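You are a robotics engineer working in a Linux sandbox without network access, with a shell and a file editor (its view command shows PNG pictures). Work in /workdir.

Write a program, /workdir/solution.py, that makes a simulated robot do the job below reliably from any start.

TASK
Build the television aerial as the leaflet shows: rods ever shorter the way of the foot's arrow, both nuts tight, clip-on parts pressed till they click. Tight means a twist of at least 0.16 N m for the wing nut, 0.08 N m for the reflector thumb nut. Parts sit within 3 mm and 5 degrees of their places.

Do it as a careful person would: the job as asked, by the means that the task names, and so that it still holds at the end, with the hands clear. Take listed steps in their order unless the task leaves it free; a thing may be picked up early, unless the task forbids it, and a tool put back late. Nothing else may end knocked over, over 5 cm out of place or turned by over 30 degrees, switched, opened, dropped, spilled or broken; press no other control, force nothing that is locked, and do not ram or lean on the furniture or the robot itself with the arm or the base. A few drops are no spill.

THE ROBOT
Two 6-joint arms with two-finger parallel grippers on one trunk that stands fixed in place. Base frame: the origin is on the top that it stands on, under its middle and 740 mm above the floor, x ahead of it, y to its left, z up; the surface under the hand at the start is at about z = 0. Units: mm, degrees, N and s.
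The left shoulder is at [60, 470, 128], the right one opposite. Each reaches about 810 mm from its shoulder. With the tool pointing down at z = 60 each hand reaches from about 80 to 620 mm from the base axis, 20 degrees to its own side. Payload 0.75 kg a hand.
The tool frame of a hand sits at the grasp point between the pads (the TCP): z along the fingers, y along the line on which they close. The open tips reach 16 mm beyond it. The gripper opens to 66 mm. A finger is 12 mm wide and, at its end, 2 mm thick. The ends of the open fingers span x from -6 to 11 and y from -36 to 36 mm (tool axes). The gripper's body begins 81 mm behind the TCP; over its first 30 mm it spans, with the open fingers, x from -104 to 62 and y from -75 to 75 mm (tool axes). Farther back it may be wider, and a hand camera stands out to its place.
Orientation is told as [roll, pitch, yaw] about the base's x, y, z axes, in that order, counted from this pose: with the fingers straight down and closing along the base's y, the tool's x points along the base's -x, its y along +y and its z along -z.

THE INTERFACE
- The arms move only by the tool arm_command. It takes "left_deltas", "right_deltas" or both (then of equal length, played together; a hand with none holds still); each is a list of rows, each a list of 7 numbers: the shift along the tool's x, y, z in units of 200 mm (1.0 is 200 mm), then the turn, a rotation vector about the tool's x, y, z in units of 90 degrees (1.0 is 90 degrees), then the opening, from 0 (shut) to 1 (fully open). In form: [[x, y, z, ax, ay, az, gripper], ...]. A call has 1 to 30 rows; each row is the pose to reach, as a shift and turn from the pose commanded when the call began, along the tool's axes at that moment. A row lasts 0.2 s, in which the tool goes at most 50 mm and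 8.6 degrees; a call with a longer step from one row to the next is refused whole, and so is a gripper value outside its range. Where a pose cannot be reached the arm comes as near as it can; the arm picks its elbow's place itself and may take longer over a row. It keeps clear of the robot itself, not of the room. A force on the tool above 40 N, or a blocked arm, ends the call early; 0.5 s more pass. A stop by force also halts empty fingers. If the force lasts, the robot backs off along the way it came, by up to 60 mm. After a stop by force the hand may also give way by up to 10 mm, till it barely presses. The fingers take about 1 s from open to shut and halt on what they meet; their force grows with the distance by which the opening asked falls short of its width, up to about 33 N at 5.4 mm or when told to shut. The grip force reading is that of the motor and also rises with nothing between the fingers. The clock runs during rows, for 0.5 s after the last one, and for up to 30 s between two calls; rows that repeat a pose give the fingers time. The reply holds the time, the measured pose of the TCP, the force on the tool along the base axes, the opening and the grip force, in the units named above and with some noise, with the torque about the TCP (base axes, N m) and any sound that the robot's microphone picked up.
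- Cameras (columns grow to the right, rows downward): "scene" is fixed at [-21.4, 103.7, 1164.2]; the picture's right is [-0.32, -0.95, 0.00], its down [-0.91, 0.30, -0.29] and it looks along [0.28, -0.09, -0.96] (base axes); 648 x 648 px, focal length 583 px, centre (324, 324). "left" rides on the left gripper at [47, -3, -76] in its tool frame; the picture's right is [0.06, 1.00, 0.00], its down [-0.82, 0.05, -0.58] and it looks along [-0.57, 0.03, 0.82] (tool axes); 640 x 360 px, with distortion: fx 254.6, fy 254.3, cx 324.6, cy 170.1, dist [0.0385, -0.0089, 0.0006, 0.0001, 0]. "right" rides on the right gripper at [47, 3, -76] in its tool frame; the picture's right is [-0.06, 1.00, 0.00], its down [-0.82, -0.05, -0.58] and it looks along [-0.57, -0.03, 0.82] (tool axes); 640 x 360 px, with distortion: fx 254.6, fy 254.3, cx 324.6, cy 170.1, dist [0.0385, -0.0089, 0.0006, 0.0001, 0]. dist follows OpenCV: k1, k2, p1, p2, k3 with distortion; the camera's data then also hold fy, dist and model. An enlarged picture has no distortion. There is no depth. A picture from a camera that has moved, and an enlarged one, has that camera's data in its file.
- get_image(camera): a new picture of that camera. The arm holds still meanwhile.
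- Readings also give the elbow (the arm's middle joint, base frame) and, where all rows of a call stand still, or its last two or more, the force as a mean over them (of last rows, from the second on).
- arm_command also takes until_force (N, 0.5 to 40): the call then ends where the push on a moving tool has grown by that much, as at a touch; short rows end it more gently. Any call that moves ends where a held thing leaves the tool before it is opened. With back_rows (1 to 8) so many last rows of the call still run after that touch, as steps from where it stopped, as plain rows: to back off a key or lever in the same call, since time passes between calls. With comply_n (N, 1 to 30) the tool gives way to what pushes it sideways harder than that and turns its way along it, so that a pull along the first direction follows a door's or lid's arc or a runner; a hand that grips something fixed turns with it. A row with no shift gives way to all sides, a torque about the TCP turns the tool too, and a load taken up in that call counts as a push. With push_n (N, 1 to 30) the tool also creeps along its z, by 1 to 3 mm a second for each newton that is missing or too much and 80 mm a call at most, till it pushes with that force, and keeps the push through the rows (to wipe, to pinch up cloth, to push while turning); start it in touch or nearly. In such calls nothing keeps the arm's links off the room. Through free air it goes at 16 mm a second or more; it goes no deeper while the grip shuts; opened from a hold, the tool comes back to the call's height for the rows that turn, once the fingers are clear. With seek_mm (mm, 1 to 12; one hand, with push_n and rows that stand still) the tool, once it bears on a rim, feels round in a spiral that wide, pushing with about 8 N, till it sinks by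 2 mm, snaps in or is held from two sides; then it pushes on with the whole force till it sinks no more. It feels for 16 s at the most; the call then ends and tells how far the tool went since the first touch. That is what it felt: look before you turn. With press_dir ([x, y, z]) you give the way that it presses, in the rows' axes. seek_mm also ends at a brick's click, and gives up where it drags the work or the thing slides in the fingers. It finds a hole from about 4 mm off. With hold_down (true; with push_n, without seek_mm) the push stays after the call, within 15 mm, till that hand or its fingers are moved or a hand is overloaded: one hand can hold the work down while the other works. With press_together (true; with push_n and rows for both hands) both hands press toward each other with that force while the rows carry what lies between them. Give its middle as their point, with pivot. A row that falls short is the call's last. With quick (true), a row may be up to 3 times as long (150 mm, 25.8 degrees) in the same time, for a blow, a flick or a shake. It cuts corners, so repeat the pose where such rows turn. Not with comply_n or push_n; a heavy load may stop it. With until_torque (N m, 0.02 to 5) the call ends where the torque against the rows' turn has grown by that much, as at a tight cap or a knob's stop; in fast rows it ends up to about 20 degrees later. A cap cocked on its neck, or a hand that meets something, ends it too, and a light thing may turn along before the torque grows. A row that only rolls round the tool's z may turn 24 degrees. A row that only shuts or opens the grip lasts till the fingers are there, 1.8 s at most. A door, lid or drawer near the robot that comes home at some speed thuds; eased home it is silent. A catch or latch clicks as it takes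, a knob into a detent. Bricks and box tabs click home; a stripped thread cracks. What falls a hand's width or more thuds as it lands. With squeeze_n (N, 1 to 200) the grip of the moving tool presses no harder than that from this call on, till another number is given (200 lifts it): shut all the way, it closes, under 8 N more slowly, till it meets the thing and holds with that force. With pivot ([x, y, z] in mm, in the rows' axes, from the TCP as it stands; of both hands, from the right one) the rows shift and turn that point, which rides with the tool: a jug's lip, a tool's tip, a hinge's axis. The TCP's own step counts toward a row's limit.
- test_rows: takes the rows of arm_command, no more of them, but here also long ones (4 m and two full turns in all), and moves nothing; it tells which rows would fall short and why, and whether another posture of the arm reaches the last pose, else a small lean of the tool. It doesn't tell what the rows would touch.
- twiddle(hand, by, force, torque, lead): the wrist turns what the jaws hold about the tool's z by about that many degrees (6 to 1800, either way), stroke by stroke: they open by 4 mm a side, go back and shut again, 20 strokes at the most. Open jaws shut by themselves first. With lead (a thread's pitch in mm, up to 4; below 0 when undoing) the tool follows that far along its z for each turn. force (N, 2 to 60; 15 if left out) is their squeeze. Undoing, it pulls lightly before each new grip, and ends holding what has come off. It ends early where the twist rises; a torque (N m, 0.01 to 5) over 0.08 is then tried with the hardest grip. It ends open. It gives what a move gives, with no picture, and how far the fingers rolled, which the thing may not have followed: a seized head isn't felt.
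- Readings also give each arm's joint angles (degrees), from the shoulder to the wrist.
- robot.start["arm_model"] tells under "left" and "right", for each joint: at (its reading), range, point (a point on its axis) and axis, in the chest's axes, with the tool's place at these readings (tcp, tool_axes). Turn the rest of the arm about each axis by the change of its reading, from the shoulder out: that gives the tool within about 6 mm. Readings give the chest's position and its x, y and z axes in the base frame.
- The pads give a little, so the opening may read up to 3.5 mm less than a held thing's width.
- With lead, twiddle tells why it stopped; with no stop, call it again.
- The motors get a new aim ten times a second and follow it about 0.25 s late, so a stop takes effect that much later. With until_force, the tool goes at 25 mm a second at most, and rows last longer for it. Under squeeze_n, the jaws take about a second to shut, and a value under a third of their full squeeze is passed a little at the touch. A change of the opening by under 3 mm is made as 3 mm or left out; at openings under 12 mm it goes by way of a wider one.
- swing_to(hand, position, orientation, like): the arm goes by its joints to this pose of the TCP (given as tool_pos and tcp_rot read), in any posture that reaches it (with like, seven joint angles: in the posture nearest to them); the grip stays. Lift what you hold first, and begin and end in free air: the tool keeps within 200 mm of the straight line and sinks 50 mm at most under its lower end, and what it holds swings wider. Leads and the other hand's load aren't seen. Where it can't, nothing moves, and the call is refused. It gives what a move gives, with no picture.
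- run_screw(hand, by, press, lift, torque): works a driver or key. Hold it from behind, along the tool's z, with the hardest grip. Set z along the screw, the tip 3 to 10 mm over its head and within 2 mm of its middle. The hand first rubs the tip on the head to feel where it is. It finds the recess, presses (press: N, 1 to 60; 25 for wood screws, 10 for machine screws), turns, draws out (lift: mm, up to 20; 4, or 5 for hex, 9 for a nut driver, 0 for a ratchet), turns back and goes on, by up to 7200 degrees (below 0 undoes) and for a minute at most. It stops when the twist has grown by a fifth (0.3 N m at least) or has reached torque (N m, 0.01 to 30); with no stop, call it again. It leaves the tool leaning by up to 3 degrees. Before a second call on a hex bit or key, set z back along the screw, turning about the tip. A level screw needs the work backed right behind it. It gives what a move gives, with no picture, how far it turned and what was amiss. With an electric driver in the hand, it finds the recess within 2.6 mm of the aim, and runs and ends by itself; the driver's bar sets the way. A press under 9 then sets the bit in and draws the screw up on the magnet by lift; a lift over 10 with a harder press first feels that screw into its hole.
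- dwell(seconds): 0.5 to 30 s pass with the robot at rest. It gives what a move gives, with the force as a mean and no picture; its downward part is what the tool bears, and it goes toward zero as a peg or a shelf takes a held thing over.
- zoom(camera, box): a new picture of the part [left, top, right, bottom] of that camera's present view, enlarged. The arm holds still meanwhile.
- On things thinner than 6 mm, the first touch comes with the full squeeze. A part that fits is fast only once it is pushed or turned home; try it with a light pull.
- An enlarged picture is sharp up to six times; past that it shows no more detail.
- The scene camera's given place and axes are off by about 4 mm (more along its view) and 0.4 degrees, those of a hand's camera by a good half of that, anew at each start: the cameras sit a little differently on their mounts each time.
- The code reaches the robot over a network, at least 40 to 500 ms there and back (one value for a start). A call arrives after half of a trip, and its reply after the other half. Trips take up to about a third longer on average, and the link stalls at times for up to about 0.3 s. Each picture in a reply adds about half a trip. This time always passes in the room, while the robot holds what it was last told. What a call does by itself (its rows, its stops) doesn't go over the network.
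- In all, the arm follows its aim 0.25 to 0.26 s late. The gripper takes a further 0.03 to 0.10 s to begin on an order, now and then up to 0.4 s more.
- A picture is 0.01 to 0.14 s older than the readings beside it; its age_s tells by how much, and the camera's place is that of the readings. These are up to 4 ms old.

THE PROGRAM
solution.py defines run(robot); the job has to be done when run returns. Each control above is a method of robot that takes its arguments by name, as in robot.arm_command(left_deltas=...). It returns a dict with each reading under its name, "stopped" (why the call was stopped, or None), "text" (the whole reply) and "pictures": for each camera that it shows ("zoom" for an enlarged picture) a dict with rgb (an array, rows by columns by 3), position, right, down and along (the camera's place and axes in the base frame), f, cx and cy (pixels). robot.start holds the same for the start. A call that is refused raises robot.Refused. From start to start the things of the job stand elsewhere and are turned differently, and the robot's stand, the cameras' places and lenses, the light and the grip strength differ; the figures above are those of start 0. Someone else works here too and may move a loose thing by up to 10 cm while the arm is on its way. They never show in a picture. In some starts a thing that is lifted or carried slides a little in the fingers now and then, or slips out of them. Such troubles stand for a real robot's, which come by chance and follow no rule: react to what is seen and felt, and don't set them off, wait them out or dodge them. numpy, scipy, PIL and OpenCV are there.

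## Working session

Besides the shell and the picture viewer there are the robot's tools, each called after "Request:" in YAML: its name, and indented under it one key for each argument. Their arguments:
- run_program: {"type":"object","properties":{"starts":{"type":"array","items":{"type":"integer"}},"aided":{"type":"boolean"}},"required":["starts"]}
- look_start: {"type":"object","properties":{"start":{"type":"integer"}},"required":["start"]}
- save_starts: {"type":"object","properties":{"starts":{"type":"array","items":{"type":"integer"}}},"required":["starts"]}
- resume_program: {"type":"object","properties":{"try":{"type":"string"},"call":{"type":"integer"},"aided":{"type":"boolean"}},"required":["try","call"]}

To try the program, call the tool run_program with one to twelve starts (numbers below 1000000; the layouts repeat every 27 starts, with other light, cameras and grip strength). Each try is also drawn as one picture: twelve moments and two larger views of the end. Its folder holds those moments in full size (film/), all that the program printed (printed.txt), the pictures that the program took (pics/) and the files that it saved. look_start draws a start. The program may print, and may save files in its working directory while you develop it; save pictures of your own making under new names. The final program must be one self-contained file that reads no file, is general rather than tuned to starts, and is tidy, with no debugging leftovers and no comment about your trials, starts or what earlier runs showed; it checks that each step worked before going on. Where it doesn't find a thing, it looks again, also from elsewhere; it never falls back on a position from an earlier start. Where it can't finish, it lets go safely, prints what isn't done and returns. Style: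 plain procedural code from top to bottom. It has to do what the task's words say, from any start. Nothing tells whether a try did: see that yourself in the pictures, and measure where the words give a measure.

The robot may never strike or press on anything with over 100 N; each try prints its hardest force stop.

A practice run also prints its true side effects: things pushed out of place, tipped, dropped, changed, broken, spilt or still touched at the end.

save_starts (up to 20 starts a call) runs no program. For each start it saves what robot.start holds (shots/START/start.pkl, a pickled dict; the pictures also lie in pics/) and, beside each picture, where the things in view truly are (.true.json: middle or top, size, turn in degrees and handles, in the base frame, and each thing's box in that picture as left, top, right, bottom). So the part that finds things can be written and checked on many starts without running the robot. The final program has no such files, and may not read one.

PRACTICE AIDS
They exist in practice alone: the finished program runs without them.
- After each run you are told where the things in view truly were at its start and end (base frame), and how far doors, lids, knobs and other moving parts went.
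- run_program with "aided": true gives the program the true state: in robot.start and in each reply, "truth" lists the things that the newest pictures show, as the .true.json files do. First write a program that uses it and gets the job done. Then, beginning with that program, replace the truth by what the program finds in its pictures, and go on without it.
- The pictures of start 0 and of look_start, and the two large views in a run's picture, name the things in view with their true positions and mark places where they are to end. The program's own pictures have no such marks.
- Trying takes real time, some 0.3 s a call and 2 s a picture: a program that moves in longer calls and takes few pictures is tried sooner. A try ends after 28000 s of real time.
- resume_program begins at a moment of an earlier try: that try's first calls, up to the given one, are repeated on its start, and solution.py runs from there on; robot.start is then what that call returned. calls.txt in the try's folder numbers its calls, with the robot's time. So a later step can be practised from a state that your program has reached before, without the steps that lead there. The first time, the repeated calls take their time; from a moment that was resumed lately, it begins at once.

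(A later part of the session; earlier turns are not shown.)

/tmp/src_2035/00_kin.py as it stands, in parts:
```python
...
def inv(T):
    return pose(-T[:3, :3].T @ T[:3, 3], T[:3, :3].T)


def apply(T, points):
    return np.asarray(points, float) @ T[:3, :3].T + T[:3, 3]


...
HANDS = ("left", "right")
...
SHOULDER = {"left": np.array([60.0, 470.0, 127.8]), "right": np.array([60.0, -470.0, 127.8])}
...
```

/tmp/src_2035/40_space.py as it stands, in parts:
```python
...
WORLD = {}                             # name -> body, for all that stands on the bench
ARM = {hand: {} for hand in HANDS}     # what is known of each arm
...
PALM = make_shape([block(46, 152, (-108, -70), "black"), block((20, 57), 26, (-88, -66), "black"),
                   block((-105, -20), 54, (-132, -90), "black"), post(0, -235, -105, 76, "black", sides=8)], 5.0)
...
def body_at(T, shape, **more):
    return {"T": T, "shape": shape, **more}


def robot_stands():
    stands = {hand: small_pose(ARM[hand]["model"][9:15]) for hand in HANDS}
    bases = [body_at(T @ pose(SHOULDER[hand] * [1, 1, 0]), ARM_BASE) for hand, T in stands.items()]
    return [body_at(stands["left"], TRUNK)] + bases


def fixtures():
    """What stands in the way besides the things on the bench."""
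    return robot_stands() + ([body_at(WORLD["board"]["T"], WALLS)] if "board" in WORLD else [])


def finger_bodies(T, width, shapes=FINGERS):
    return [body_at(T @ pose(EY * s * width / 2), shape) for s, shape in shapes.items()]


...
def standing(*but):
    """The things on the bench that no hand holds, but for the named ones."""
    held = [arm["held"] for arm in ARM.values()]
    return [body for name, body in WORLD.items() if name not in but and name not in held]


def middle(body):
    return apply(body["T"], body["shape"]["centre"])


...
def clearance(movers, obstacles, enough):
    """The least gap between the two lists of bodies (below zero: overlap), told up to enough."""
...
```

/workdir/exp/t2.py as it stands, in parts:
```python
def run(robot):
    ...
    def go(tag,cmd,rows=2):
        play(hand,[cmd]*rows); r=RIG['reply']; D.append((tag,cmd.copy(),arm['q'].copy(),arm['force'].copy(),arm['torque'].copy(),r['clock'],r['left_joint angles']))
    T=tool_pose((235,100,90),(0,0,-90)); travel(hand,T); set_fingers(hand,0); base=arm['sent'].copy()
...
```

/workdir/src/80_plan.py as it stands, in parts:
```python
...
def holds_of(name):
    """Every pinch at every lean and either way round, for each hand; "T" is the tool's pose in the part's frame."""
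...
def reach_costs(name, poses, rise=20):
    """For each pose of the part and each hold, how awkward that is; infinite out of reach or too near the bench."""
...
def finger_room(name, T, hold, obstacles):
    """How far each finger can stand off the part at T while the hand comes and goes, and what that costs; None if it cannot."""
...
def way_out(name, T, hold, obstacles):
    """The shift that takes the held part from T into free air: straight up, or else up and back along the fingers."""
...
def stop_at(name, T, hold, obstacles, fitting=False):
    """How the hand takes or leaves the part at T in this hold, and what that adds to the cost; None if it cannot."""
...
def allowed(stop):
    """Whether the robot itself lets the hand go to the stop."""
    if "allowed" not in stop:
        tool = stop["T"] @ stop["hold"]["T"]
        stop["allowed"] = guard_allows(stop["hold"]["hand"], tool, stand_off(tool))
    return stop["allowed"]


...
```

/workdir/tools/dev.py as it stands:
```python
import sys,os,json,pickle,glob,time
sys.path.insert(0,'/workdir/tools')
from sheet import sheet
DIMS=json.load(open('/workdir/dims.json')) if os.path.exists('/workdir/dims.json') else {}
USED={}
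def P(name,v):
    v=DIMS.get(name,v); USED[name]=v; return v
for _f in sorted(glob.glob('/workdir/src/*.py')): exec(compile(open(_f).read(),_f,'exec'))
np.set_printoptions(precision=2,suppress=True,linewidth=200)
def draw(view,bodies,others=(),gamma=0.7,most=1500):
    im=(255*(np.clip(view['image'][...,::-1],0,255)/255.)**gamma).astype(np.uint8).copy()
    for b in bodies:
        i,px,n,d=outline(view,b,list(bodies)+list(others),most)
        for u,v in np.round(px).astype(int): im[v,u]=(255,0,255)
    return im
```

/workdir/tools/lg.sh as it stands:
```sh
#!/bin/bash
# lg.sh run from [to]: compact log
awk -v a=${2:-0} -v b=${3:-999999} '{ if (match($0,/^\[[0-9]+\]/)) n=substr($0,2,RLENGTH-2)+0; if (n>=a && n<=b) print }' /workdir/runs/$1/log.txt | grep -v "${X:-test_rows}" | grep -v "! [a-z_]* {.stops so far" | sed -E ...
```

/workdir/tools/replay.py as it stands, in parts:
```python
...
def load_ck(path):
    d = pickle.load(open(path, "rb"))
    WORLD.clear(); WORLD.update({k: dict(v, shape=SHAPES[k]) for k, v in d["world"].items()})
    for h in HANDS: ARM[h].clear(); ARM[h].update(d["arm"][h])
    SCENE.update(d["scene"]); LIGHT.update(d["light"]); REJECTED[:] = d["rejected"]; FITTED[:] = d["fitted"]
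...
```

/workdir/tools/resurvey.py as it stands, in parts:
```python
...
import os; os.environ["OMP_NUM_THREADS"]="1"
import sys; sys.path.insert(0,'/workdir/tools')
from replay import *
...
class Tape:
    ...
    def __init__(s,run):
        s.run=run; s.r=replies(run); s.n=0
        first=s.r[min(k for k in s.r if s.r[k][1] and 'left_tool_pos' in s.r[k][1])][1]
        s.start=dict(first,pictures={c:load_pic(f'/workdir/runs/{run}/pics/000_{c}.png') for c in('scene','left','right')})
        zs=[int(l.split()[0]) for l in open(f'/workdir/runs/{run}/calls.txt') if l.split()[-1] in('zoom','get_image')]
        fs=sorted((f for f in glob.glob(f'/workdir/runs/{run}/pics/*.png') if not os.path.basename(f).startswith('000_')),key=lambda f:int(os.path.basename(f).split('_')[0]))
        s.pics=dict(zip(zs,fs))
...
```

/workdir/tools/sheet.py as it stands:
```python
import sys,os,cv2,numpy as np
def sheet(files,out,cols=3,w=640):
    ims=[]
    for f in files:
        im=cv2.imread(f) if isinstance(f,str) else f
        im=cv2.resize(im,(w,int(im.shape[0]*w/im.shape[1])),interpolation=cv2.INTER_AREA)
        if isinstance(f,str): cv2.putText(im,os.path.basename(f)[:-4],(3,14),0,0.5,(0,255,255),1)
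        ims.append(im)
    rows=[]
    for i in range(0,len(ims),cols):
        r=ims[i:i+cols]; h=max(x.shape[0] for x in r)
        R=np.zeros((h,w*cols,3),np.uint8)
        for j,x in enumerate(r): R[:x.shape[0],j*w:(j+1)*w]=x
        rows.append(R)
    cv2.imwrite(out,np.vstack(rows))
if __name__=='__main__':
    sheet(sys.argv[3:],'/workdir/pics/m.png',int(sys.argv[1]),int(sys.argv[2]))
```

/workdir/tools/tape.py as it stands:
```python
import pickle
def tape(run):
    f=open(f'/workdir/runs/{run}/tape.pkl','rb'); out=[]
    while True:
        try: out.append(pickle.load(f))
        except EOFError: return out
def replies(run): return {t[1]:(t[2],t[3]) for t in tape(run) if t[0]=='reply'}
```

```bash
cd /workdir; tail -14 /tmp/mk1.txt | cut -c1-200; grep -n "LAP\|WRONG\|FAILED\|STUCK\|NOWHERE" runs/057*/log.txt | cut -c1-220; grep "TOSSED cap" runs/057_start301/log.txt
```

```text
calls 880 cpu 115 picks 24 aside ['blue', 'yellow'] nowhere [] explored 2 hits {}
--- 0:128
calls 808 cpu 159 picks 22 aside [] nowhere [] explored 3 hits {}
--- 7:129
calls 777 cpu 149 picks 21 aside [] nowhere [] explored 1 hits {('left', None, 'board', 'pick_up'): -2.7}
--- 0:130
calls 876 cpu 142 picks 25 aside ['balun'] nowhere [] explored 0 hits {('left', None, 'board', 'pick_up'): -2.8}
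--- 5:131
[235] thumb nut: there is no way to take the thumb nut
[241] thumb nut: there is no way to take the thumb nut
[245] thumb nut: there is no way to take the thumb nut
[249] thumb nut: there is no way to take the thumb nut
given up after reflector
calls 249 cpu 86 picks 6 aside [] nowhere [] explored 0 hits {}
runs/057_start301/log.txt:1:[0] LAP 0
runs/057_start301/log.txt:190:[330] LAP 1
runs/057_start301/log.txt:337:[608] FAILED cap there is no way to take the cap
runs/057_start301/log.txt:347:[625] FAILED cap there is no way to take the cap
runs/057_start301/log.txt:357:[641] FAILED cap there is no way to take the cap
runs/057_start301/log.txt:359:[641] STUCK 1 cap
runs/057_start301/log.txt:397:[696] LAP 2
runs/057_start302/log.txt:1:[0] LAP 0
runs/057_start302/log.txt:152:[264] FAILED dipole the left arm has not arrived
runs/057_start302/log.txt:169:[296] FAILED dipole the left arm was stopped: stopped in row 8 (left hand): the held thing left the tool; the commanded pose is now the measured one
runs/057_start302/log.txt:366:[587] LAP 1
runs/057_start302/log.txt:368:[656]   NOWHERE go_and_look right
runs/057_start302/log.txt:369:[664]   NOWHERE go_and_look right
runs/057_start302/log.txt:370:[672]   NOWHERE go_and_look left
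runs/057_start302/log.txt:374:[692] WRONG lap1 wing nut off [128.81 361.94  29.69] tilt 110 84 [212.0, -524.0, 7.0] 1.03
runs/057_start302/log.txt:413:[773]   NOWHERE go_and_look right
runs/057_start302/log.txt:414:[781]   NOWHERE go_and_look right
runs/057_start302/log.txt:415:[790]   NOWHERE go_and_look left
runs/057_start302/log.txt:422:[868]   NOWHERE go_and_look right
runs/057_start302/log.txt:423:[876]   NOWHERE go_and_look right
runs/057_start302/log.txt:424:[884]   NOWHERE go_and_look left
runs/057_start302/log.txt:431:[962]   NOWHERE go_and_look right
runs/057_start302/log.txt:432:[970]   NOWHERE go_and_look right
runs/057_start302/log.txt:433:[978]   NOWHERE go_and_look left
runs/057_start302/log.txt:440:[1013]   NOWHERE go_and_look right
runs/057_start302/log.txt:441:[1021]   NOWHERE go_and_look right
runs/057_start302/log.txt:442:[1029]   NOWHERE go_and_look left
runs/057_start302/log.txt:472:[1129] FAILED reflector the left arm was stopped: stopped in row 10 (left hand): the held thing left the tool; the commanded pose is now the measured one
runs/057_start302/log.txt:483:[1166]   NOWHERE go_and_look right
runs/057_start302/log.txt:484:[1174]   NOWHERE go_and_look right
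runs/057_start302/log.txt:485:[1182]   NOWHERE go_and_look left
runs/057_start302/log.txt:644:[1428] LAP 2
runs/057_start302/log.txt:646:[1501]   NOWHERE go_and_look right
runs/057_start302/log.txt:647:[1509]   NOWHERE go_and_look right
runs/057_start302/log.txt:648:[1517]   NOWHERE go_and_look left
runs/057_start302/log.txt:674:[1557] FAILED mast the fingers do not get to the mast
runs/057_start302/log.txt:698:[1593] FAILED mast the fingers do not get to the mast
[267] TOSSED cap [509.25 296.22  15.98] [-0.02 -0.28  0.96]
[1011] TOSSED cap [320.59 435.07  15.99] [0. 1. 0.]
```

View /workdir/runs/057_start301/film.png

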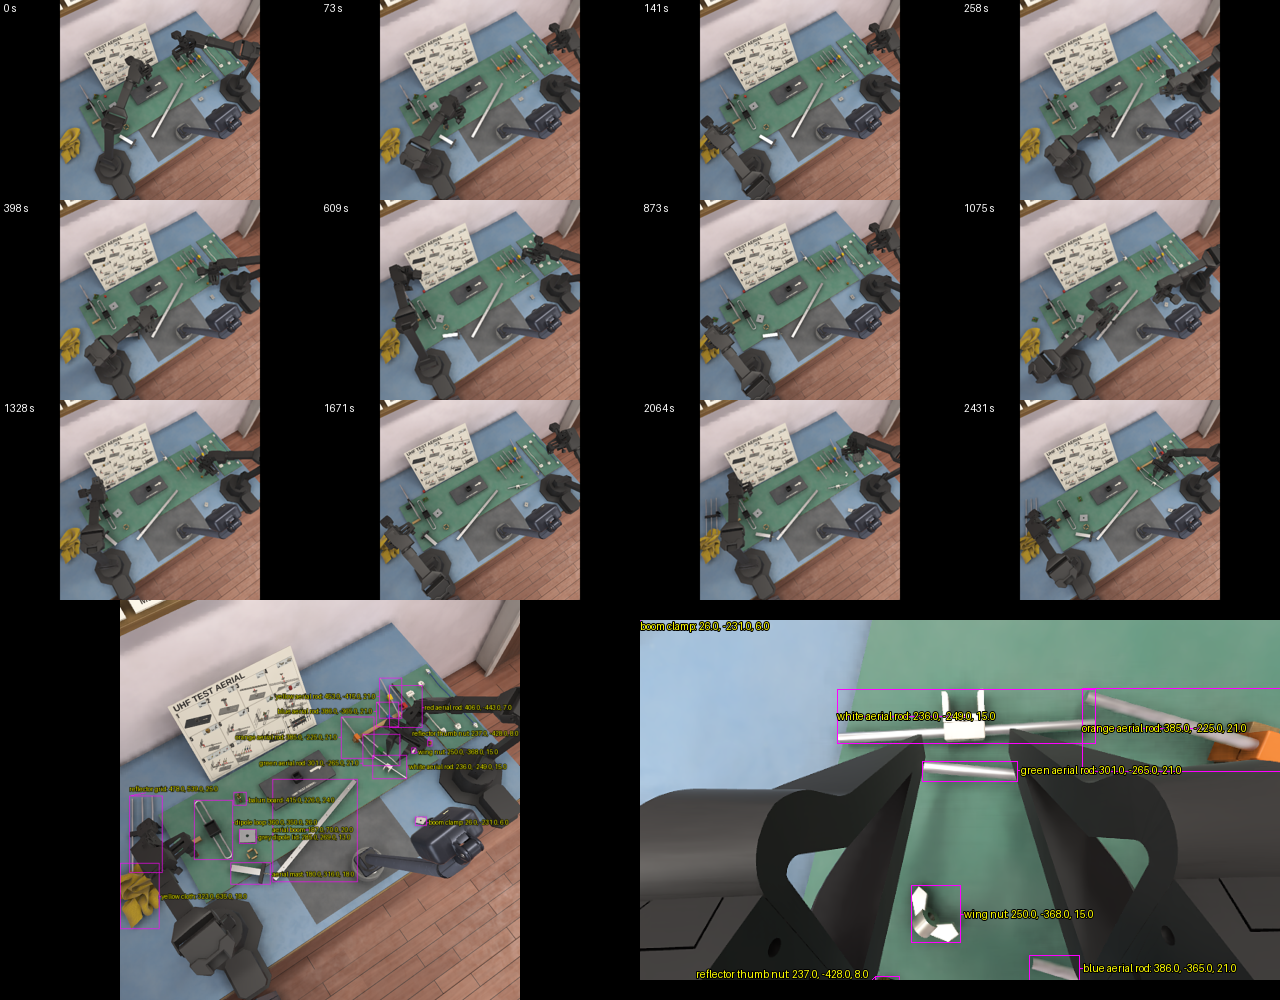

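```bash
cd /workdir && W=200 tools/lg.sh 057_start301 595 610; grep TRUTH runs/057_start301/log.txt | grep -o "'cap': ([^)]*)"; echo; W=200 tools/lg.sh 057_start302 245 300;  echo; W=200 tools/lg.sh 057_start302 1535 1625
```

```text
[597] observe Q0.99 left d[-0.04 -0.27 -0.15]/0.2 lid:0.99x694 
[597] grip [0.11 0.13 0.63] [0.06 0.11 0.15] width 42.2
[597] > put_down left left w43.1/55 at [334. 286. 17.] lean 0 up 1.0 out 40 q37
[601] > let_go left 55.1
[603] TOSSED lid [334.19 285.56 12.89] [0. 0. 1.]
[603] > inspect cap
[608] observe Q0.88 left d[ 0.28 -0.63 -0.2 ]/0.2 cap:0.88x470 moved [0.37 0.08 0.67]/3.0
[608] recognise cap {'score': 1.25, 'support': 0.94, 'colour': 0.88, 'shown': 1.0} off [0.9 3.6]
[608] observe Q0.88 left d[ 0. -0.01 -0. ]/0.0 cap:0.88x470 moved [-0.04 -0.02 0.03]/4.8
[608] < inspect True
[608] > plan cap True
[608] FAILED cap there is no way to take the cap
[608] checkpoint fail1
[608] > take_stock
'cap': ([481.0, 298.0, 17.0], -57.0, 0)
'cap': ([522.0, 289.0, 7.0], -92.0, 90)
'cap': ([522.0, 289.0, 7.0], -92.0, 90)

[247] observe Q0.93 right d[ 0.06 -1.11 -0.67]/0.4 thumb nut:0.93x358 moved [ 0.08 -0.65 -0.31]/1.6
[249] settle 1 calls, miss [-0.02 0.21 0.54] 0.1 bias [ 0. -0.18 -0.02 0.06 -0.17 -0.05] F [-0.4 -0.8 -2. ]
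[250] settle 1 calls, miss [-0.1 0.19 -0.39] 0.2 bias [ 0. -0.18 -0.02 0.06 -0.17 -0.05] F [ 1.2 -0.1 -1.2]
[254] observe Q0.93 right d[0.14 1.14 0.36]/0.4 thumb nut:0.93x206 
[254] grip [-0.04 -0.13 1.22] [ 0.42 -0.16 -0.25] width 14.1
[255] > put_down right right w16.1/28 at [ 280. -520. 10.] lean 30 up 1.0 out 40 q7
[259] > let_go right 28.1
[261] TOSSED thumb nut [ 279.77 -519.84 15. ] [0. 0. 1.]
[261] > inspect dipole
[263] ! refused swing_to it found no way there; nothing moved
[264] < inspect TROUBLE the left arm has not arrived
[264] FAILED dipole the left arm has not arrived
[264] checkpoint fail1
[264] > take_stock
[276] AERIAL moved [0. 0.] 0.41
[276] > inspect dipole
[283] observe Q0.69 68/69/67/69 left d[ 0.42 -0.76 0.14]/0.3 dipole:0.69x2000 moved [ 0.29 0.62 -0.61]/1.1
[283] recognise dipole {'score': 1.18, 'support': 0.67, 'colour': 0.92, 'shown': 1.0} off [1. 1.1]
[283] observe Q0.69 68/69/68/69 left d[0.01 0.01 0. ]/0.0 dipole:0.69x2000 moved [-0.12 0.11 0.02]/0.2
[283] < inspect True
[283] > plan dipole True
[283] < plan leg(left w38/50 at [362. 245. 20.] lean 0 up 1.0 out 40 q45 -> left w38/50 at [368. 45. 133.] lean 0 up 1.0 out 1 q33 last True)
[283] > pick_up dipole left w38/50 at [362. 245. 20.] lean 0 up 1.0 out 40 q45
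[289] observe Q0.89 left d[ 0.21 -0.25 -0.1 ]/0.2 dipole:0.89x2000 moved [-0.28 -0.04 -0.07]/0.3
[292] settle 2 calls, miss [-0.31 0.88 -0.31] 0.3 bias [ 0.02 0.08 -0.02 0.01 -0.03 -0.08] F [ 1.4 -1.8 -0.8]
[294] settle 2 calls, miss [-0.35 0.03 -1.04] 0.2 bias [ 0.02 0.08 -0.02 0.01 -0.03 -0.08] F [-0.1 -0.6 -0.9]
[296] ! arm_command {'stopped': 'stopped in row 8 (left hand): the held thing left the tool; the commanded pose is now the measured one', 'stopped in row 8 (left hand)': 'the held thing left the tool;
[296] < pick_up TROUBLE the left arm was stopped: stopped in row 8 (left hand): the held thing left the tool; the commanded pose is now the measured one
[296] FAILED dipole the left arm was stopped: stopped in row 8 (left hand): the held thing left the tool; the commanded pose is now the measured one
[296] checkpoint fail2
[296] > let_go left 50
[298] > take_stock

[1537] observe Q0.61 59/61/60/61 left d[-0.68 -0.48 -0.89]/0.1 mast:0.61x1460 moved [-2.36 -0.09 -2.7 ]/7.6
[1537] recognise mast {'score': 1.06, 'support': 0.68, 'colour': 0.81, 'shown': 1.0} off [ 1.4 174.1]
[1537] observe Q0.62 62/62/61/62 left d[0. 0.02 0.05]/0.0 mast:0.62x1453 moved [-1.41 -0.65 -3.05]/1.8
[1537] < inspect True
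[1538] > plan mast True
[1539] < plan leg(left w20/32 at [ 85. 236. 8.] lean 37 up 0.1 out 40 q9 -> left w20/32 at [368. -71. 22.] lean 50 up 1.0 out 1 q19 last True)
[1539] > pick_up mast left w20/32 at [ 85. 236. 8.] lean 37 up 0.1 out 40 q9
[1544] observe Q0.91 left d[-0.16 -1.34 -0.14]/0.5 mast:0.91x1500 moved [ 1.58 -0.33 2.71]/8.6
[1546] ! arm_command {'left hand out of reach, approached as far as the arm can': "row 7 (row 7: the arm would meet the robot's body; short by 4.0 mm and 1.0 degrees)"}
[1547] ! arm_command {'left hand out of reach, approached as far as the arm can': "row 1 (row 1: the arm would meet the robot's body; short by 4.0 mm and 1.0 degrees)"}
[1549] ! arm_command {'left hand out of reach, approached as far as the arm can': "row 2 (row 2: the arm would meet the robot's body; short by 5.0 mm and 1.0 degrees)"}
[1550] ! arm_command {'left hand out of reach, approached as far as the arm can': "row 1 (row 1: the arm would meet the robot's body; short by 4.0 mm and 1.0 degrees)"}
[1551] ! arm_command {'left hand out of reach, approached as far as the arm can': "row 1 (row 1: the arm would meet the robot's body; short by 4.0 mm and 1.0 degrees)"}
[1551] settle 6 calls, miss [ 1.22 3.63 -13.4 ] 3.6 bias [-0.22 -0.14 -0.15 -0.22 0.13 0.28] F [ 2.1 -0.8 0.7]
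[1552] ! arm_command {'left hand out of reach, approached as far as the arm can': "row 1 (row 1: the arm would meet the robot's body; short by 6.0 mm and 1.0 degrees)"}
[1553] ! arm_command {'left hand out of reach, approached as far as the arm can': "row 1 (row 1: the arm would meet the robot's body; short by 4.0 mm and 1.0 degrees)"}
[1555] ! arm_command {'left hand out of reach, approached as far as the arm can': "row 1 (row 1: the arm would meet the robot's body; short by 6.0 mm and 0.0 degrees)"}
[1556] ! arm_command {'left hand out of reach, approached as far as the arm can': "row 1 (row 1: the arm would meet the robot's body; short by 4.0 mm and 1.0 degrees)"}
[1557] ! arm_command {'left hand out of reach, approached as far as the arm can': "row 1 (row 1: the arm would meet the robot's body; short by 4.0 mm and 1.0 degrees)"}
[1557] settle 6 calls, miss [ 1.23 3.22 -29.25] 3.7 bias [-0.22 -0.14 -0.15 -0.22 0.13 0.28] F [ 1.1 0. -0.5]
[1557] < pick_up TROUBLE the fingers do not get to the mast
[1557] FAILED mast the fingers do not get to the mast
[1557] checkpoint fail4
[1557] > let_go left 35.9
[1559] > take_stock
[1570] AERIAL moved [0. 0.] 0.38
[1570] > inspect mast
[1577] observe Q0.65 65/65/65/65 left d[-0.64 -0.6 -1.05]/0.1 mast:0.65x1467 moved [-1.5 0.31 -2.66]/8.4
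[1577] recognise mast {'score': 1.07, 'support': 0.71, 'colour': 0.8, 'shown': 1.0} off [1.5 6.5]
[1577] observe Q0.65 64/64/64/65 left d[0.01 0.03 0.04]/0.0 mast:0.65x1470 moved [-1.24 -0.52 -2.76]/1.9
[1577] < inspect True
[1578] > plan mast True
[1580] < plan leg(left w20/32 at [ 85. 236. 8.] lean 27 up 0.1 out 40 q10 -> left w20/32 at [368. -71. 22.] lean 60 up 1.0 out 1 q19 last True)
[1580] > pick_up mast left w20/32 at [ 85. 236. 8.] lean 27 up 0.1 out 40 q10
[1585] observe Q0.89 left d[-0.1 -0.97 -0.32]/0.3 mast:0.89x1500 moved [1.75 0.12 2.26]/8.3
[1587] ! arm_command {'left hand out of reach, approached as far as the arm can': "row 11 (row 11: the arm would meet the robot's body; short by 4.0 mm and 1.0 degrees)"}
[1587] settle 1 calls, miss [-1.13 0.92 -3.5 ] 0.8 bias [-0.2 -0.11 -0.18 -0.24 0.17 0.24] F [ 2. -2.9 0.1]
[1588] ! arm_command {'left hand out of reach, approached as far as the arm can': "row 1 (row 1: the arm would meet the robot's body; short by 6.0 mm and 1.0 degrees)"}
[1589] ! arm_command {'left hand out of reach, approached as far as the arm can': "row 1 (row 1: the arm would meet the robot's body; short by 4.0 mm and 1.0 degrees)"}
[1591] ! arm_command {'left hand out of reach, approached as far as the arm can': "row 1 (row 1: the arm would meet the robot's body; short by 5.0 mm and 0.0 degrees)"}
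[1592] ! arm_command {'left hand out of reach, approached as far as the arm can': "row 1 (row 1: the arm would meet the robot's body; short by 4.0 mm and 1.0 degrees)"}
[1593] ! arm_command {'left hand out of reach, approached as far as the arm can': "row 1 (row 1: the arm would meet the robot's body; short by 4.0 mm and 1.0 degrees)"}
[1593] settle 6 calls, miss [ -1.39 0.25 -19.16] 0.8 bias [-0.2 -0.11 -0.18 -0.24 0.17 0.24] F [0.3 0.8 0.5]
[1593] < pick_up TROUBLE the fingers do not get to the mast
[1593] FAILED mast the fingers do not get to the mast
[1593] checkpoint fail5
[1593] > let_go left 35.9
[1595] > take_stock
[1606] AERIAL moved [0. 0.] 0.40
[1606] > inspect mast
[1613] observe Q0.60 59/60/59/60 left d[-0.64 -0.43 -1. ]/0.2 mast:0.60x1454 moved [-1.81 -0.13 -2.39]/8.4
[1613] recognise mast {'score': 1.06, 'support': 0.7, 'colour': 0.81, 'shown': 1.0} off [1.2 6.6]
[1613] observe Q0.60 58/60/58/60 left d[0.01 0.03 0.07]/0.0 mast:0.60x1454 moved [-1.54 -0.69 -3.13]/2.1
[1613] < inspect True
[1614] > plan mast True
[1616] < plan leg(left w20/32 at [ 85. 236. 8.] lean 27 up 0.1 out 40 q10 -> left w20/32 at [368. -71. 22.] lean 60 up 1.0 out 1 q19 last True)
[1616] > pick_up mast left w20/32 at [ 85. 236. 8.] lean 27 up 0.1 out 40 q10
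[1622] observe Q0.83 left d[ 0.5 -1.52 -0.64]/0.6 mast:0.83x1050 moved [2.34 1.01 1.64]/4.7
[1624] settle 1 calls, miss [-0.01 1.45 0.64] 0.3 bias [-0.25 -0.12 -0.15 -0.24 0.18 0.17] F [-0.1 -0.5 -0.8]
[1625] settle 1 calls, miss [ 0.88 -0.26 -0.95] 0.3 bias [-0.25 -0.12 -0.15 -0.24 0.18 0.17] F [-0.6 1.8 2.1]
```

```bash
cd /workdir && cat tools/replay.py; python - <<'EOF'
import sys; sys.path.insert(0,'/workdir/tools')
from tape import *
R=replies('057_start302')
for n in range(257,268):
    r=R[n]; print(n, r[0], {k:v for k,v in r[1].items() if k in('left_tool_pos','left_joint angles','right_joint angles','right_tool_pos') or 'reach' in k or 'stop' in k and v} if r[1] else None)
EOF
W=200 tools/lg.sh 057_start302 150 245 | grep -v "observe\|settle\|grip" | tail -32
```

```text
from dev import *
def load_ck(path):
    d = pickle.load(open(path, "rb"))
    WORLD.clear(); WORLD.update({k: dict(v, shape=SHAPES[k]) for k, v in d["world"].items()})
    for h in HANDS: ARM[h].clear(); ARM[h].update(d["arm"][h])
    SCENE.update(d["scene"]); LIGHT.update(d["light"]); REJECTED[:] = d["rejected"]; FITTED[:] = d["fitted"]
def load_pic(f):
    j=json.load(open(f[:-4]+'.json')); j['rgb']=cv2.imread(f)[...,::-1]; return j
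COL={'mast':(0,255,255),'foot':(0,255,0),'boom':(255,0,255)}
def big(view,box,k,bodies=None,gamma=0.55):
    x0,y0,x1,y1=box
    im=(255*(np.clip(view['image'][y0:y1,x0:x1,::-1],0,255)/255.)**gamma).astype(np.uint8)
    im=cv2.resize(im,None,fx=k,fy=k,interpolation=cv2.INTER_CUBIC)
    for n,b in WORLD.items():
        if bodies is not None and n not in bodies or not shows(view,b): continue
        for u,v in outline(view,b,list(WORLD.values()),3000)[1]:
            cv2.circle(im,(int((u-x0+.5)*k),int((v-y0+.5)*k)),1,COL.get(n,(0,0,255)),-1)
    return im

def pic_of(run,call):
    """the picture taken by this call"""
    zs=[int(l.split()[0]) for l in open(f'/workdir/runs/{run}/calls.txt') if l.split()[-1] in('zoom','get_image')]
    fs=sorted((f for f in glob.glob(f'/workdir/runs/{run}/pics/*.png') if not os.path.basename(f).startswith('000_')),key=lambda f:int(os.path.basename(f).split('_')[0]))
    assert len(zs)==len(fs),(len(zs),len(fs))
    return load_pic(fs[zs.index(call)])

from tape import tape, replies
def load_state(d):
    WORLD.clear(); WORLD.update({k: dict(v, shape=SHAPES[k]) for k, v in d["world"].items()})
    for h in HANDS: ARM[h].clear(); ARM[h].update(d["arm"][h])
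    SCENE.update(d["scene"]); LIGHT.update(d["light"]); REJECTED[:] = d["rejected"]; FITTED[:] = d["fitted"]; POOR_EYES[:] = d["poor"]; SHUNNED.update(d["shunned"])
def at_enter(run,n,fn):
    t=[t for t in tape(run) if t[0]=='enter' and t[1]<=n and t[2]==fn][-1]; load_state(t[4]); return t[3]
def at_observe(run,n,k=0):
    ts=[t for t in tape(run) if t[0]=='observe' and t[1]==n]; t=ts[k]; load_state(t[5]); cams={}; views=[]
    for call,c in t[2]:
        cam=cams.setdefault(c['hand'],dict(c)); views.append(dict(make_view(pic_of(run,call),cam),blind=blind_spots(cam)))
    return views,t[3],t[4]
import dev
def no_guard(): dev.guard_allows=lambda *a: True
257 arm_command {'left_tool_pos': [150.1, 231.3, 52.8], 'left_joint angles': [57.8, -24.7, 0.0, 161.0, 64.0, 16.6, 77.2], 'right_tool_pos': [269.3, -461.3, 75.6], 'right_joint angles': [-21.0, -25.9, 0.0, 149.9, 31.1, 53.6, -90.4]}
258 arm_command {'left_tool_pos': [150.1, 231.3, 52.8], 'left_joint angles': [57.8, -24.7, 0.0, 161.0, 64.0, 16.6, 77.2], 'right_tool_pos': [276.5, -506.3, 69.3], 'right_joint angles': [-31.1, -28.2, 0.0, 154.0, 35.5, 44.1, -75.4]}
259 arm_command {'left_tool_pos': [150.1, 231.3, 52.8], 'left_joint angles': [57.8, -24.7, 0.0, 161.0, 64.0, 16.6, 77.2], 'right_tool_pos': [280.2, -503.3, 30.9], 'right_joint angles': [-30.7, -19.2, 0.0, 158.2, 48.2, 34.3, -90.7]}
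260 arm_command {'left_tool_pos': [150.1, 231.3, 52.8], 'left_joint angles': [57.8, -24.7, 0.0, 161.0, 64.0, 16.6, 77.2], 'right_tool_pos': [280.4, -503.8, 30.9], 'right_joint angles': [-30.9, -19.2, 0.0, 158.2, 48.4, 34.2, -90.9]}
261 arm_command {'left_tool_pos': [150.1, 231.3, 52.8], 'left_joint angles': [57.8, -24.7, 0.0, 161.0, 64.0, 16.6, 77.2], 'right_tool_pos': [255.7, -512.1, 67.5], 'right_joint angles': [-38.4, -31.3, 0.0, 156.5, 36.4, 48.3, -81.9]}
262 test_rows {'every row is in reach': ''}
263 swing_to None
264 arm_command {'left_tool_pos': [296.1, 283.1, 138.1], 'left_joint angles': [37.0, -28.8, 0.0, 142.7, 4.1, 29.5, 129.1], 'right_tool_pos': [256.0, -512.3, 67.8], 'right_joint angles': [-38.4, -31.2, 0.0, 156.4, 36.4, 48.3, -81.9]}
265 swing_to {'left_tool_pos': [296.1, 283.0, 138.2], 'left_joint angles': [37.0, -28.8, 0.0, 142.7, 4.1, 29.5, 129.2], 'right_tool_pos': [256.1, -512.3, 67.8], 'right_joint angles': [-38.4, -31.2, 0.0, 156.4, 36.4, 48.3, -81.9]}
266 arm_command {'left_tool_pos': [213.7, 491.5, 243.7], 'left_joint angles': [-8.0, -42.1, 0.0, 122.1, 0.0, 95.1, 0.0], 'right_tool_pos': [256.4, -512.7, 68.1], 'right_joint angles': [-38.4, -31.2, 0.0, 156.4, 36.4, 48.3, -81.9]}
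267 swing_to {'left_tool_pos': [213.7, 491.7, 243.8], 'left_joint angles': [-8.2, -42.1, 0.0, 122.1, 0.2, 95.1, -0.2], 'right_tool_pos': [256.4, -512.7, 68.1], 'right_joint angles': [-38.4, -31.2, 0.0, 156.4, 36.4, 48.3, -82.0]}
[183] < plan leg(right w22/34 at [ 83. -344. 8.] lean 30 up 1.0 out 40 q22 -> right w22/34 at [230. 0. 16.] lean 30 up 1.0 out 40 q17 last False)
[183] > pick_up clamp right w22/34 at [ 83. -344. 8.] lean 30 up 1.0 out 40 q22
[196] > put_down right right w22/34 at [ 260. -551. 10.] lean 29 up 1.0 out 40 q26
[199] > let_go right 34
[201] TOSSED clamp [ 259.97 -551.38 5.5 ] [0. 0. 1.]
[201] > inspect clamp
[206] recognise clamp {'score': 1.11, 'support': 0.99, 'colour': 0.53, 'shown': 1.0} off [1.6 0.4]
[206] < inspect True
[206] > inspect wing nut
[210] recognise wing nut {'score': 1.1, 'support': 0.74, 'colour': 0.86, 'shown': 1.0} off [0.2 1.2]
[210] < inspect True
[211] > plan wing nut True
[214] < plan leg(right w35.5/48 at [ 240. -397. 15.] lean 50 up -0.0 out 40 q12 -> right w35.5/48 at [230. 0. 8.] lean 40 up 1.0 out 40 q32 last False)
[214] > pick_up wing nut right w35.5/48 at [ 240. -397. 15.] lean 50 up -0.0 out 40 q12
[227] > put_down right right w35.5/48 at [ 208. -536. 18.] lean 49 up 0.1 out 40 q30
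[230] > let_go right 47.5
[232] TOSSED wing nut [ 212.59 -529.35 7.2 ] [0.34 0.94 0.07]
[232] > inspect thumb nut
[237] recognise thumb nut {'score': 1.24, 'support': 0.95, 'colour': 0.88, 'shown': 1.0} off [ 2.1 30.4]
[237] < inspect True
[239] > plan thumb nut True
[242] < plan leg(right w16.1/28 at [ 179. -376. 9.] lean 31 up 1.0 out 40 q13 -> right w16.1/28 at [368. 95. 137.] lean 30 up 1.0 out 1 q19 last True)
[242] > pick_up thumb nut right w16.1/28 at [ 179. -376. 9.] lean 31 up 1.0 out 40 q13
```

```bash
cd /workdir && grep -n "!" runs/057_start302/log.txt | grep -v test_rows | cut -c1-230 | head -8;  python - <<'EOF'
import sys; sys.path.insert(0,'/workdir/tools')
from replay import *
load_ck('/workdir/runs/057_start302/ck_fail1.pkl'); print({k:ARM['left'][k] for k in('q','goal','sent','known')})
R=replies('057_start302')
last=None
for n in range(85,264):
    r=R[n]
    if r[1] and 'left_joint angles' in r[1] and r[1]['left_joint angles']!=last and (last is None or np.abs(np.subtract(last,r[1]['left_joint angles'])).max()>.5): last=r[1]['left_joint angles']; print(n,r[0],last,r[1]['left_tool_pos'])
EOF
sed -n '262,265p' runs/057_start302/calls.txt | cut -c1-300; W=200 tools/lg.sh 057_start302 85 150
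```

```text
22:[88]    ! arm_command {'left hand out of reach, approached as far as the arm can': "row 7 (row 7: the arm would meet the robot's body; short by 3.0 mm and 0.0 degrees)"}
150:[263]    ! refused swing_to it found no way there; nothing moved
167:[296]    ! arm_command {'stopped': 'stopped in row 8 (left hand): the held thing left the tool; the commanded pose is now the measured one', 'stopped in row 8 (left hand)': 'the held thing left the tool; the commanded pose is 
470:[1129]    ! arm_command {'stopped': 'stopped in row 10 (left hand): the held thing left the tool; the commanded pose is now the measured one', 'stopped in row 10 (left hand)': 'the held thing left the tool; the commanded pose 
661:[1546]    ! arm_command {'left hand out of reach, approached as far as the arm can': "row 7 (row 7: the arm would meet the robot's body; short by 4.0 mm and 1.0 degrees)"}
662:[1547]    ! arm_command {'left hand out of reach, approached as far as the arm can': "row 1 (row 1: the arm would meet the robot's body; short by 4.0 mm and 1.0 degrees)"}
663:[1549]    ! arm_command {'left hand out of reach, approached as far as the arm can': "row 2 (row 2: the arm would meet the robot's body; short by 5.0 mm and 1.0 degrees)"}
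664:[1550]    ! arm_command {'left hand out of reach, approached as far as the arm can': "row 1 (row 1: the arm would meet the robot's body; short by 4.0 mm and 1.0 degrees)"}
{'q': array([ 37.06, -28.93, 142.73,   4.  ,  29.61, 129.32]), 'goal': array([ 37.06, -28.93, 142.73,   4.  ,  29.61, 129.32]), 'sent': array([ 36.96, -29.34, 142.33,   4.01,  29.7 , 129.32]), 'known': False}
85 arm_command [61.0, -25.0, 0.0, 156.1, 52.0, 17.2, 92.3] [151.3, 208.7, 74.5]
86 arm_command [60.9, -14.4, 0.0, 159.7, 94.5, 13.0, 47.5] [150.9, 214.3, 28.9]
87 arm_command [60.9, -14.4, 0.0, 159.7, 92.9, 13.0, 49.5] [150.4, 215.2, 28.0]
88 arm_command [58.0, -24.2, 0.0, 160.6, 64.3, 16.3, 77.0] [151.3, 229.1, 53.0]
262 505.4 s test_rows
263 509.5 s arm_command
264 510.8 s swing_to
265 517.0 s arm_command
[86] > let_go left 32
[88] ! arm_command {'left hand out of reach, approached as far as the arm can': "row 7 (row 7: the arm would meet the robot's body; short by 3.0 mm and 0.0 degrees)"}
[88] TOSSED mast [157.3 212.86 15.12] [-0.19 0.98 0.06]
[88] > inspect boom
[96] observe Q0.84 right d[-2.01 -0.74 0.24]/0.2 boom:0.84x2426 moved [-2.53 -0.34 0.16]/1.2
[96] observe Q0.84 right d[ 0.01 -0.02 0.01]/0.0 boom:0.84x2426 moved [-0.03 -0.03 -0.01]/0.0
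[96] < inspect True
[97] > plan boom True
[98] < plan leg(right w15/27 at [205. -85. 23.] lean 2 up 1.0 out 40 q14 -> right w15/27 at [368. -75. 133.] lean 0 up 1.0 out 1 q29 last True)
[98] > pick_up boom right w15/27 at [205. -85. 23.] lean 2 up 1.0 out 40 q14
[105] observe Q0.77 right d[ 0.05 0.59 -1.75]/0.6 boom:0.77x2000 moved [ 2.28 1.03 -0.2 ]/1.5
[107] settle 1 calls, miss [ 0.57 0.43 -0.9 ] 0.1 bias [-0.01 -0.02 0.02 -0.02 0.01 -0.02] F [ 0.2 2.1 -0.6]
[108] settle 1 calls, miss [-0.11 0.22 -0.73] 0.2 bias [-0.01 -0.02 0.02 -0.02 0.01 -0.02] F [-0.9 -1. 0. ]
[112] observe Q0.87 right d[ 0.32 -0.27 -0.19]/0.3 boom:0.87x643 
[112] grip [-0.92 -0.08 1.91] [ 0.07 -0.12 -0.04] width 14.8
[113] > put_down right right w15/27 at [187. -98. 25.] lean 0 up 1.0 out 40 q29
[116] > let_go right 27
[118] TOSSED boom [187.17 -98.33 20.15] [0. 0. 1.]
[118] > inspect boom
[126] observe Q0.85 right d[-1.26 -0.88 0.51]/0.3 boom:0.85x2448 moved [-1.49 -0.58 0.29]/0.5
[126] observe Q0.85 right d[ 0.06 -0.03 -0.06]/0.0 boom:0.85x2448 moved [ 0.06 0.02 -0.06]/0.0
[126] < inspect True
[126] > inspect clamp
[131] observe Q0.91 right d[ 0.58 1.97 -1.41]/0.5 clamp:0.91x642 moved [0.69 0.03 0.61]/1.2
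[131] recognise clamp {'score': 0.85, 'support': 0.97, 'colour': 0.03, 'shown': 1.0} off [0.9 1.3]
[131] observe Q0.91 right d[ 0.01 -0.01 -0. ]/0.0 clamp:0.91x642 moved [-0.02 0.02 0.02]/0.2
[131] < inspect True
[149] > plan clamp True
```

```bash
cd /workdir && cat tools/dev.py | head -20; cat > tools/why.py <<'EOF'
"""why.py ck name: why a part cannot be taken"""
import sys; sys.path.insert(0,'/workdir/tools')
from replay import *
from collections import Counter
def guard(hand,T,back):
    m=finger_bodies(T,30)+[body_at(T,PALM)]; s=robot_stands(); return clearance(m,s[:1],15)>=15 and clearance(m,s[1:],29)>=29
dev.guard_allows=guard
def why(name):
    T=WORLD[name]['T']; B=inv(WORLD['board']['T'])
    print('---',name,'at',middle(WORLD[name]).round(),'board',apply(B,middle(WORLD[name])).round(1),'R',(B@T)[:3,:3].round(2).tolist(),'shoulder dist',[round(np.linalg.norm((middle(WORLD[name])-SHOULDER[h])[:2])) for h in HANDS])
    print('   near',{k:round(float(clearance([WORLD[name]],[b],40)),1) for k,b in {**WORLD,**{f'fix{i}':b for i,b in enumerate(fixtures())}}.items() if k!=name and clearance([WORLD[name]],[b],40)<40})
    c=reach_costs(name,T[None])[0]; H=holds_of(name); obs=standing(name)+fixtures(); w=Counter()
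    for i in np.flatnonzero(np.isfinite(c)):
        h=H[i]
        if not finger_room(name,T,h,obs): w['room',h['hand'],h['width']]+=1
        elif way_out(name,T,h,obs) is None: w['out',h['hand'],h['width']]+=1
        elif not allowed(stop_at(name,T,h,obs)): w['guard',h['hand'],h['width']]+=1
        else: w['OK',h['hand'],h['width']]+=1
    print('  ',dict(w))
if __name__=='__main__':
    load_ck(sys.argv[1]); why(sys.argv[2])
EOF
python tools/why.py runs/057_start301/ck_fail1.pkl cap; python tools/sheet.py 1 1280 runs/057_start301/o0608.jpg
```

```text
import sys,os,json,pickle,glob,time
sys.path.insert(0,'/workdir/tools')
from sheet import sheet
DIMS=json.load(open('/workdir/dims.json')) if os.path.exists('/workdir/dims.json') else {}
USED={}
def P(name,v):
    v=DIMS.get(name,v); USED[name]=v; return v
for _f in sorted(glob.glob('/workdir/src/*.py')): exec(compile(open(_f).read(),_f,'exec'))
np.set_printoptions(precision=2,suppress=True,linewidth=200)
def draw(view,bodies,others=(),gamma=0.7,most=1500):
    im=(255*(np.clip(view['image'][...,::-1],0,255)/255.)**gamma).astype(np.uint8).copy()
    for b in bodies:
        i,px,n,d=outline(view,b,list(bodies)+list(others),most)
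        for u,v in np.round(px).astype(int): im[v,u]=(255,0,255)
    return im
--- cap at [522. 287.   8.] board [-259.3  182.2    8. ] R [[-1.0, -0.0, 0.04], [0.04, 0.0, 1.0], [-0.0, 1.0, -0.0]] shoulder dist [497, 887]
   near {'board': 3.6, 'leaflet': 3.1, 'balun': 27.2}
   {('room', 'left', 16): 28, ('room', 'left', 17): 38}
```

View /workdir/pics/m.png

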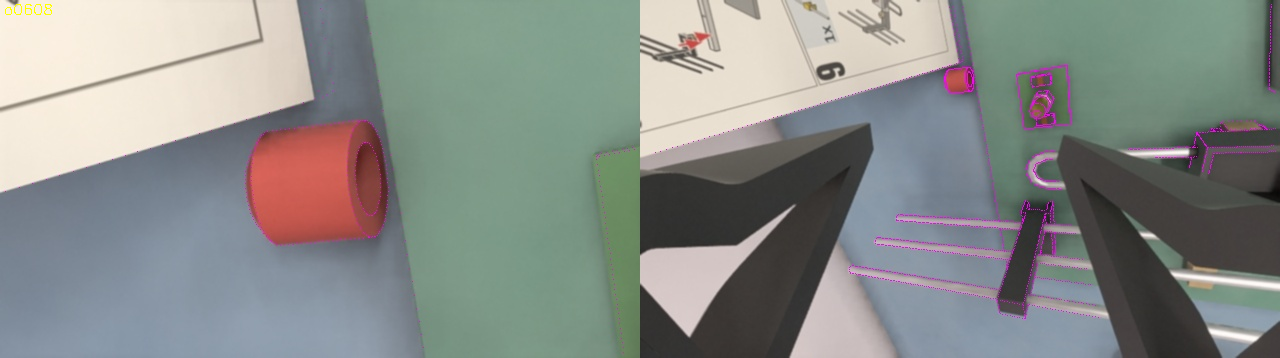

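```bash
cd /workdir && W=200 tools/lg.sh 057_start302 587 1128 | grep -v "settle\|grip\|test_rows" | grep -n "wing nut\|search\|NOWH\|LAP" | cut -c1-200 | head -50; cat tools/resurvey.py
```

```text
2:[587] LAP 1
3:[644] > search ['clamp', 'wing nut']
4:[656] NOWHERE go_and_look right
5:[664] NOWHERE go_and_look right
6:[672] NOWHERE go_and_look left
10:[692] WRONG lap1 wing nut off [128.81 361.94 29.69] tilt 110 84 [212.0, -524.0, 7.0] 1.03
37:[750] > inspect wing nut
38:[756] observe Q0.19 1/7/1/19 right d[-0.81 -0.26 0.72]/0.2 wing nut:0.19x574 moved [12.39 4.53 0.94]/7.6
39:[756] recognise wing nut {'score': 0.57, 'support': 0.14, 'colour': 0.76, 'shown': 1.0} off [10.7 55.3]
40:[756] observe Q0.19 19/19/18/16 right d[ 0.14 -0.03 0.18]/0.0 wing nut:0.19x478 moved [ 0.2 -0.57 -0.53]/8.1
42:[756] > search ['wing nut']
43:[773] NOWHERE go_and_look right
44:[781] NOWHERE go_and_look right
45:[790] NOWHERE go_and_look left
46:[845] > inspect wing nut
47:[850] observe Q0.54 48/44/47/54 right d[-0.29 -0.22 0.77]/0.2 wing nut:0.54x248 moved [-1.99 3.2 -0.75]/13.4
48:[850] recognise wing nut {'score': 1.03, 'support': 0.63, 'colour': 0.77, 'shown': 1.0} off [ 4.6 16.2]
49:[850] observe Q0.54 48/54/47/49 right d[ 0. 0.04 -0. ]/0.0 wing nut:0.54x262 moved [-0.08 -0.57 -0.03]/1.3
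51:[850] > search ['wing nut']
52:[868] NOWHERE go_and_look right
53:[876] NOWHERE go_and_look right
54:[884] NOWHERE go_and_look left
55:[939] > inspect wing nut
56:[944] observe Q0.33 10/17/7/33 right d[-1.26 -0.53 -2.2 ]/0.3 wing nut:0.33x504 moved [ 9.34 -12.2 17.36]/24.7
57:[944] recognise wing nut {'score': 0.64, 'support': 0.21, 'colour': 0.75, 'shown': 1.0} off [23.7 67.1]
58:[944] observe Q0.24 23/21/23/24 right d[ 0.4 -0.16 0.45]/0.1 wing nut:0.24x608 moved [ 7.81 12.7 0.19]/6.5
60:[944] > search ['wing nut']
61:[962] NOWHERE go_and_look right
62:[970] NOWHERE go_and_look right
63:[978] NOWHERE go_and_look left
64:[993] > inspect wing nut
65:[997] observe Q0.40 29/33/9/40 right d[-2.21 -0.91 -1.5 ]/1.0 wing nut:0.40x352 moved [5.06 2.63 4.97]/18.4
66:[997] recognise wing nut {'score': 0.66, 'support': 0.26, 'colour': 0.83, 'shown': 1.0} off [12.6 18.2]
67:[997] observe Q0.44 43/39/44/35 right d[0.06 0.24 0.16]/0.1 wing nut:0.44x426 moved [-0.04 0.6 0.17]/1.8
69:[997] > search ['wing nut']
70:[1013] NOWHERE go_and_look right
71:[1021] NOWHERE go_and_look right
72:[1029] NOWHERE go_and_look left
73:[1084] > inspect wing nut
74:[1088] observe Q0.51 46/51/50/50 right d[-0.11 2.35 1.56]/0.7 wing nut:0.51x508 moved [-0.21 0.93 -0.01]/19.6
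75:[1088] recognise wing nut {'score': 1.07, 'support': 0.88, 'colour': 0.66, 'shown': 1.0} off [ 8.3 53.6]
76:[1088] observe Q0.79 right d[ 0. -0.01 -0.06]/0.0 wing nut:0.79x598 moved [0.44 0.76 1.85]/0.2
78:[1089] > plan wing nut True
80:[1092] > pick_up wing nut right w14/26 at [ 211. -537. 8.] lean 11 up 0.1 out 40 q18
81:[1096] observe Q0.89 right d[0.13 1.27 0.9 ]/0.9 wing nut:0.89x554 moved [ 0.25 -0.15 -1.03]/0.6
82:[1104] observe Q0.97 right d[ 0.18 -0.69 -0.62]/1.0 wing nut:0.97x240 
85:[1110] TOSSED wing nut [ 243.91 -436.27 13.55] [ 0. 0.85 -0.53]
"""resurvey.py RUN...: replays the survey on the recorded pictures"""
import os; os.environ["OMP_NUM_THREADS"]="1"
import sys; sys.path.insert(0,'/workdir/tools')
from replay import *
import dev
class Tape:
    Refused=KeyError
    def __init__(s,run):
        s.run=run; s.r=replies(run); s.n=0
        first=s.r[min(k for k in s.r if s.r[k][1] and 'left_tool_pos' in s.r[k][1])][1]
        s.start=dict(first,pictures={c:load_pic(f'/workdir/runs/{run}/pics/000_{c}.png') for c in('scene','left','right')})
        zs=[int(l.split()[0]) for l in open(f'/workdir/runs/{run}/calls.txt') if l.split()[-1] in('zoom','get_image')]
        fs=sorted((f for f in glob.glob(f'/workdir/runs/{run}/pics/*.png') if not os.path.basename(f).startswith('000_')),key=lambda f:int(os.path.basename(f).split('_')[0]))
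        s.pics=dict(zip(zs,fs))
    def to_picture(s):
        while s.r[s.n+1][0]!='zoom':
            s.n+=1
            if s.r[s.n][1] and 'left_tool_pos' in s.r[s.n][1]: take_readings(s.r[s.n][1])
    def zoom(s,camera,box):
        s.to_picture(); s.n+=1; return {'pictures':{'zoom':dict(load_pic(s.pics[s.n]),call=s.n)}}
_make_view=dev.make_view
dev.make_view=lambda p,c: dict(_make_view(p,c),call=p.get('call'))
KEPT={}
_complete=dev.complete
def complete_(views,*a): KEPT['views']=views; return _complete(views,*a)
dev.complete=complete_
def resurvey(run):
    t=Tape(run); WORLD.clear(); LIGHT.clear(); REJECTED.clear(); FITTED[:]=['foot']
    connect(t)
    ck=pickle.load(open(f'/workdir/runs/{run}/ck_survey.pkl','rb'))
    for h in HANDS:
        p=t.start['pictures'][h]
    nominal={h:NOMINAL[h] for h in HANDS}
    for h in HANDS: ARM[h]['mount']=NOMINAL[h].copy()
    dev.rest=lambda hand: None
    def look(hand,aim,*a,**k):
        n=t.n
        while t.r[n+1][0]!='zoom': n+=1
        moved=[k for k in range(t.n+1,n+1) if t.r[k][0]=='arm_command']
        if not moved: return False
        t.to_picture(); ARM[hand]['width']=66; return True
    dev.go_and_look=look
    survey()
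    return t,ck
s0=pickle.load(open('/workdir/shots/1/start.pkl','rb'))
NOMINAL={h:inv(tool_pose(s0[h+'_tool_pos'],s0[h+'_tcp_rot']))@camera_pose(s0['pictures'][h]) for h in HANDS}
def residuals(h):
    a=ARM[h]; return np.array([gap(inv(c['T'])@modelled_pose(h,c['q'],a['model'])@a['mount'],np.eye(4)) for c in a['samples']])
def later_errors(run):
    """how far the model is from the tool poses measured later in the run, up to a common shift and yaw"""
    out=[]; obs=[t for t in tape(run) if t[0]=='observe']
    for t,u in zip(obs,obs[1:]):
        for h in {c['hand'] for _,c in t[2]}:
            q=[c['q'] for _,c in t[2] if c['hand']==h][0]; a=u[5]['arm'][h]
            if np.abs(a['trim']-np.eye(4)).max()>1e-6 and np.abs(a['q']-q).max()<15:
                out.append((h,a['trim']@modelled_pose(h,q,a['model'])@a['mount'],modelled_pose(h,q,ARM[h]['model'])@ARM[h]['mount']))
    A,B=(np.array([o[k][:3,3] for o in out]) for k in (1,2))
    G=lambda x: pose([x[0],x[1],0],rot(EZ,x[2]))
    x=least_squares(lambda x:(apply(G(x),B)-A).ravel(),np.zeros(3),loss='soft_l1').x
    return {h:np.array([gap(o[1],G(x)@o[2]) for o in out if o[0]==h] or [(0,0)]) for h in HANDS}
def pictures(path='/workdir/pics/m.png',hand='left'):
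    ims=[cv2.resize(draw(v,list(WORLD.values())),(640,360)) for v in KEPT['views'] if v['camera'].get('hand')==hand and 'area' not in v]
    ims+=[ims[0]*0]*(len(ims)%2); cv2.imwrite(path,np.vstack([np.hstack(ims[i:i+2]) for i in range(0,len(ims),2)]))
if __name__=='__main__':
    for run in sys.argv[1:]:
        t0=time.time()
        try: t,ck=resurvey(run)
        except Trouble as e: print(run,'TROUBLE',e); continue
        g=min((ck['world']['foot']['T']@pose(R=rot(EZ,a))@inv(WORLD['foot']['T']) for a in (0,180)),key=lambda g:gap(g,np.eye(4))[1])
        far={n:round(float(np.linalg.norm(apply(g,middle(b))-apply(ck['world'][n]['T'],b['shape']['centre'])))) for n,b in WORLD.items() if n in ck['world'] and n in STEPS}
        e=later_errors(run)
        print(run,*('%s n%d res %4.1f later %.1f %.1f/%.2f |'%(h[0],len(ARM[h]['samples']),residuals(h)[:,0].max(),*np.percentile(e[h][:,0],[50,90]),np.percentile(e[h][:,1],90)) for h in HANDS),'arrow %.2f/%.2f'%tuple(arrow_shows(KEPT['views'],WORLD['foot']['T']@pose(R=rot(EZ,a))) for a in(0,180)),'mast %.2f'%WORLD.get('mast',{}).get('score',0),'%.0fs'%(time.time()-t0),'missing',*missing(),{n:d for n,d in far.items() if d>7} or '',flush=True)
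```

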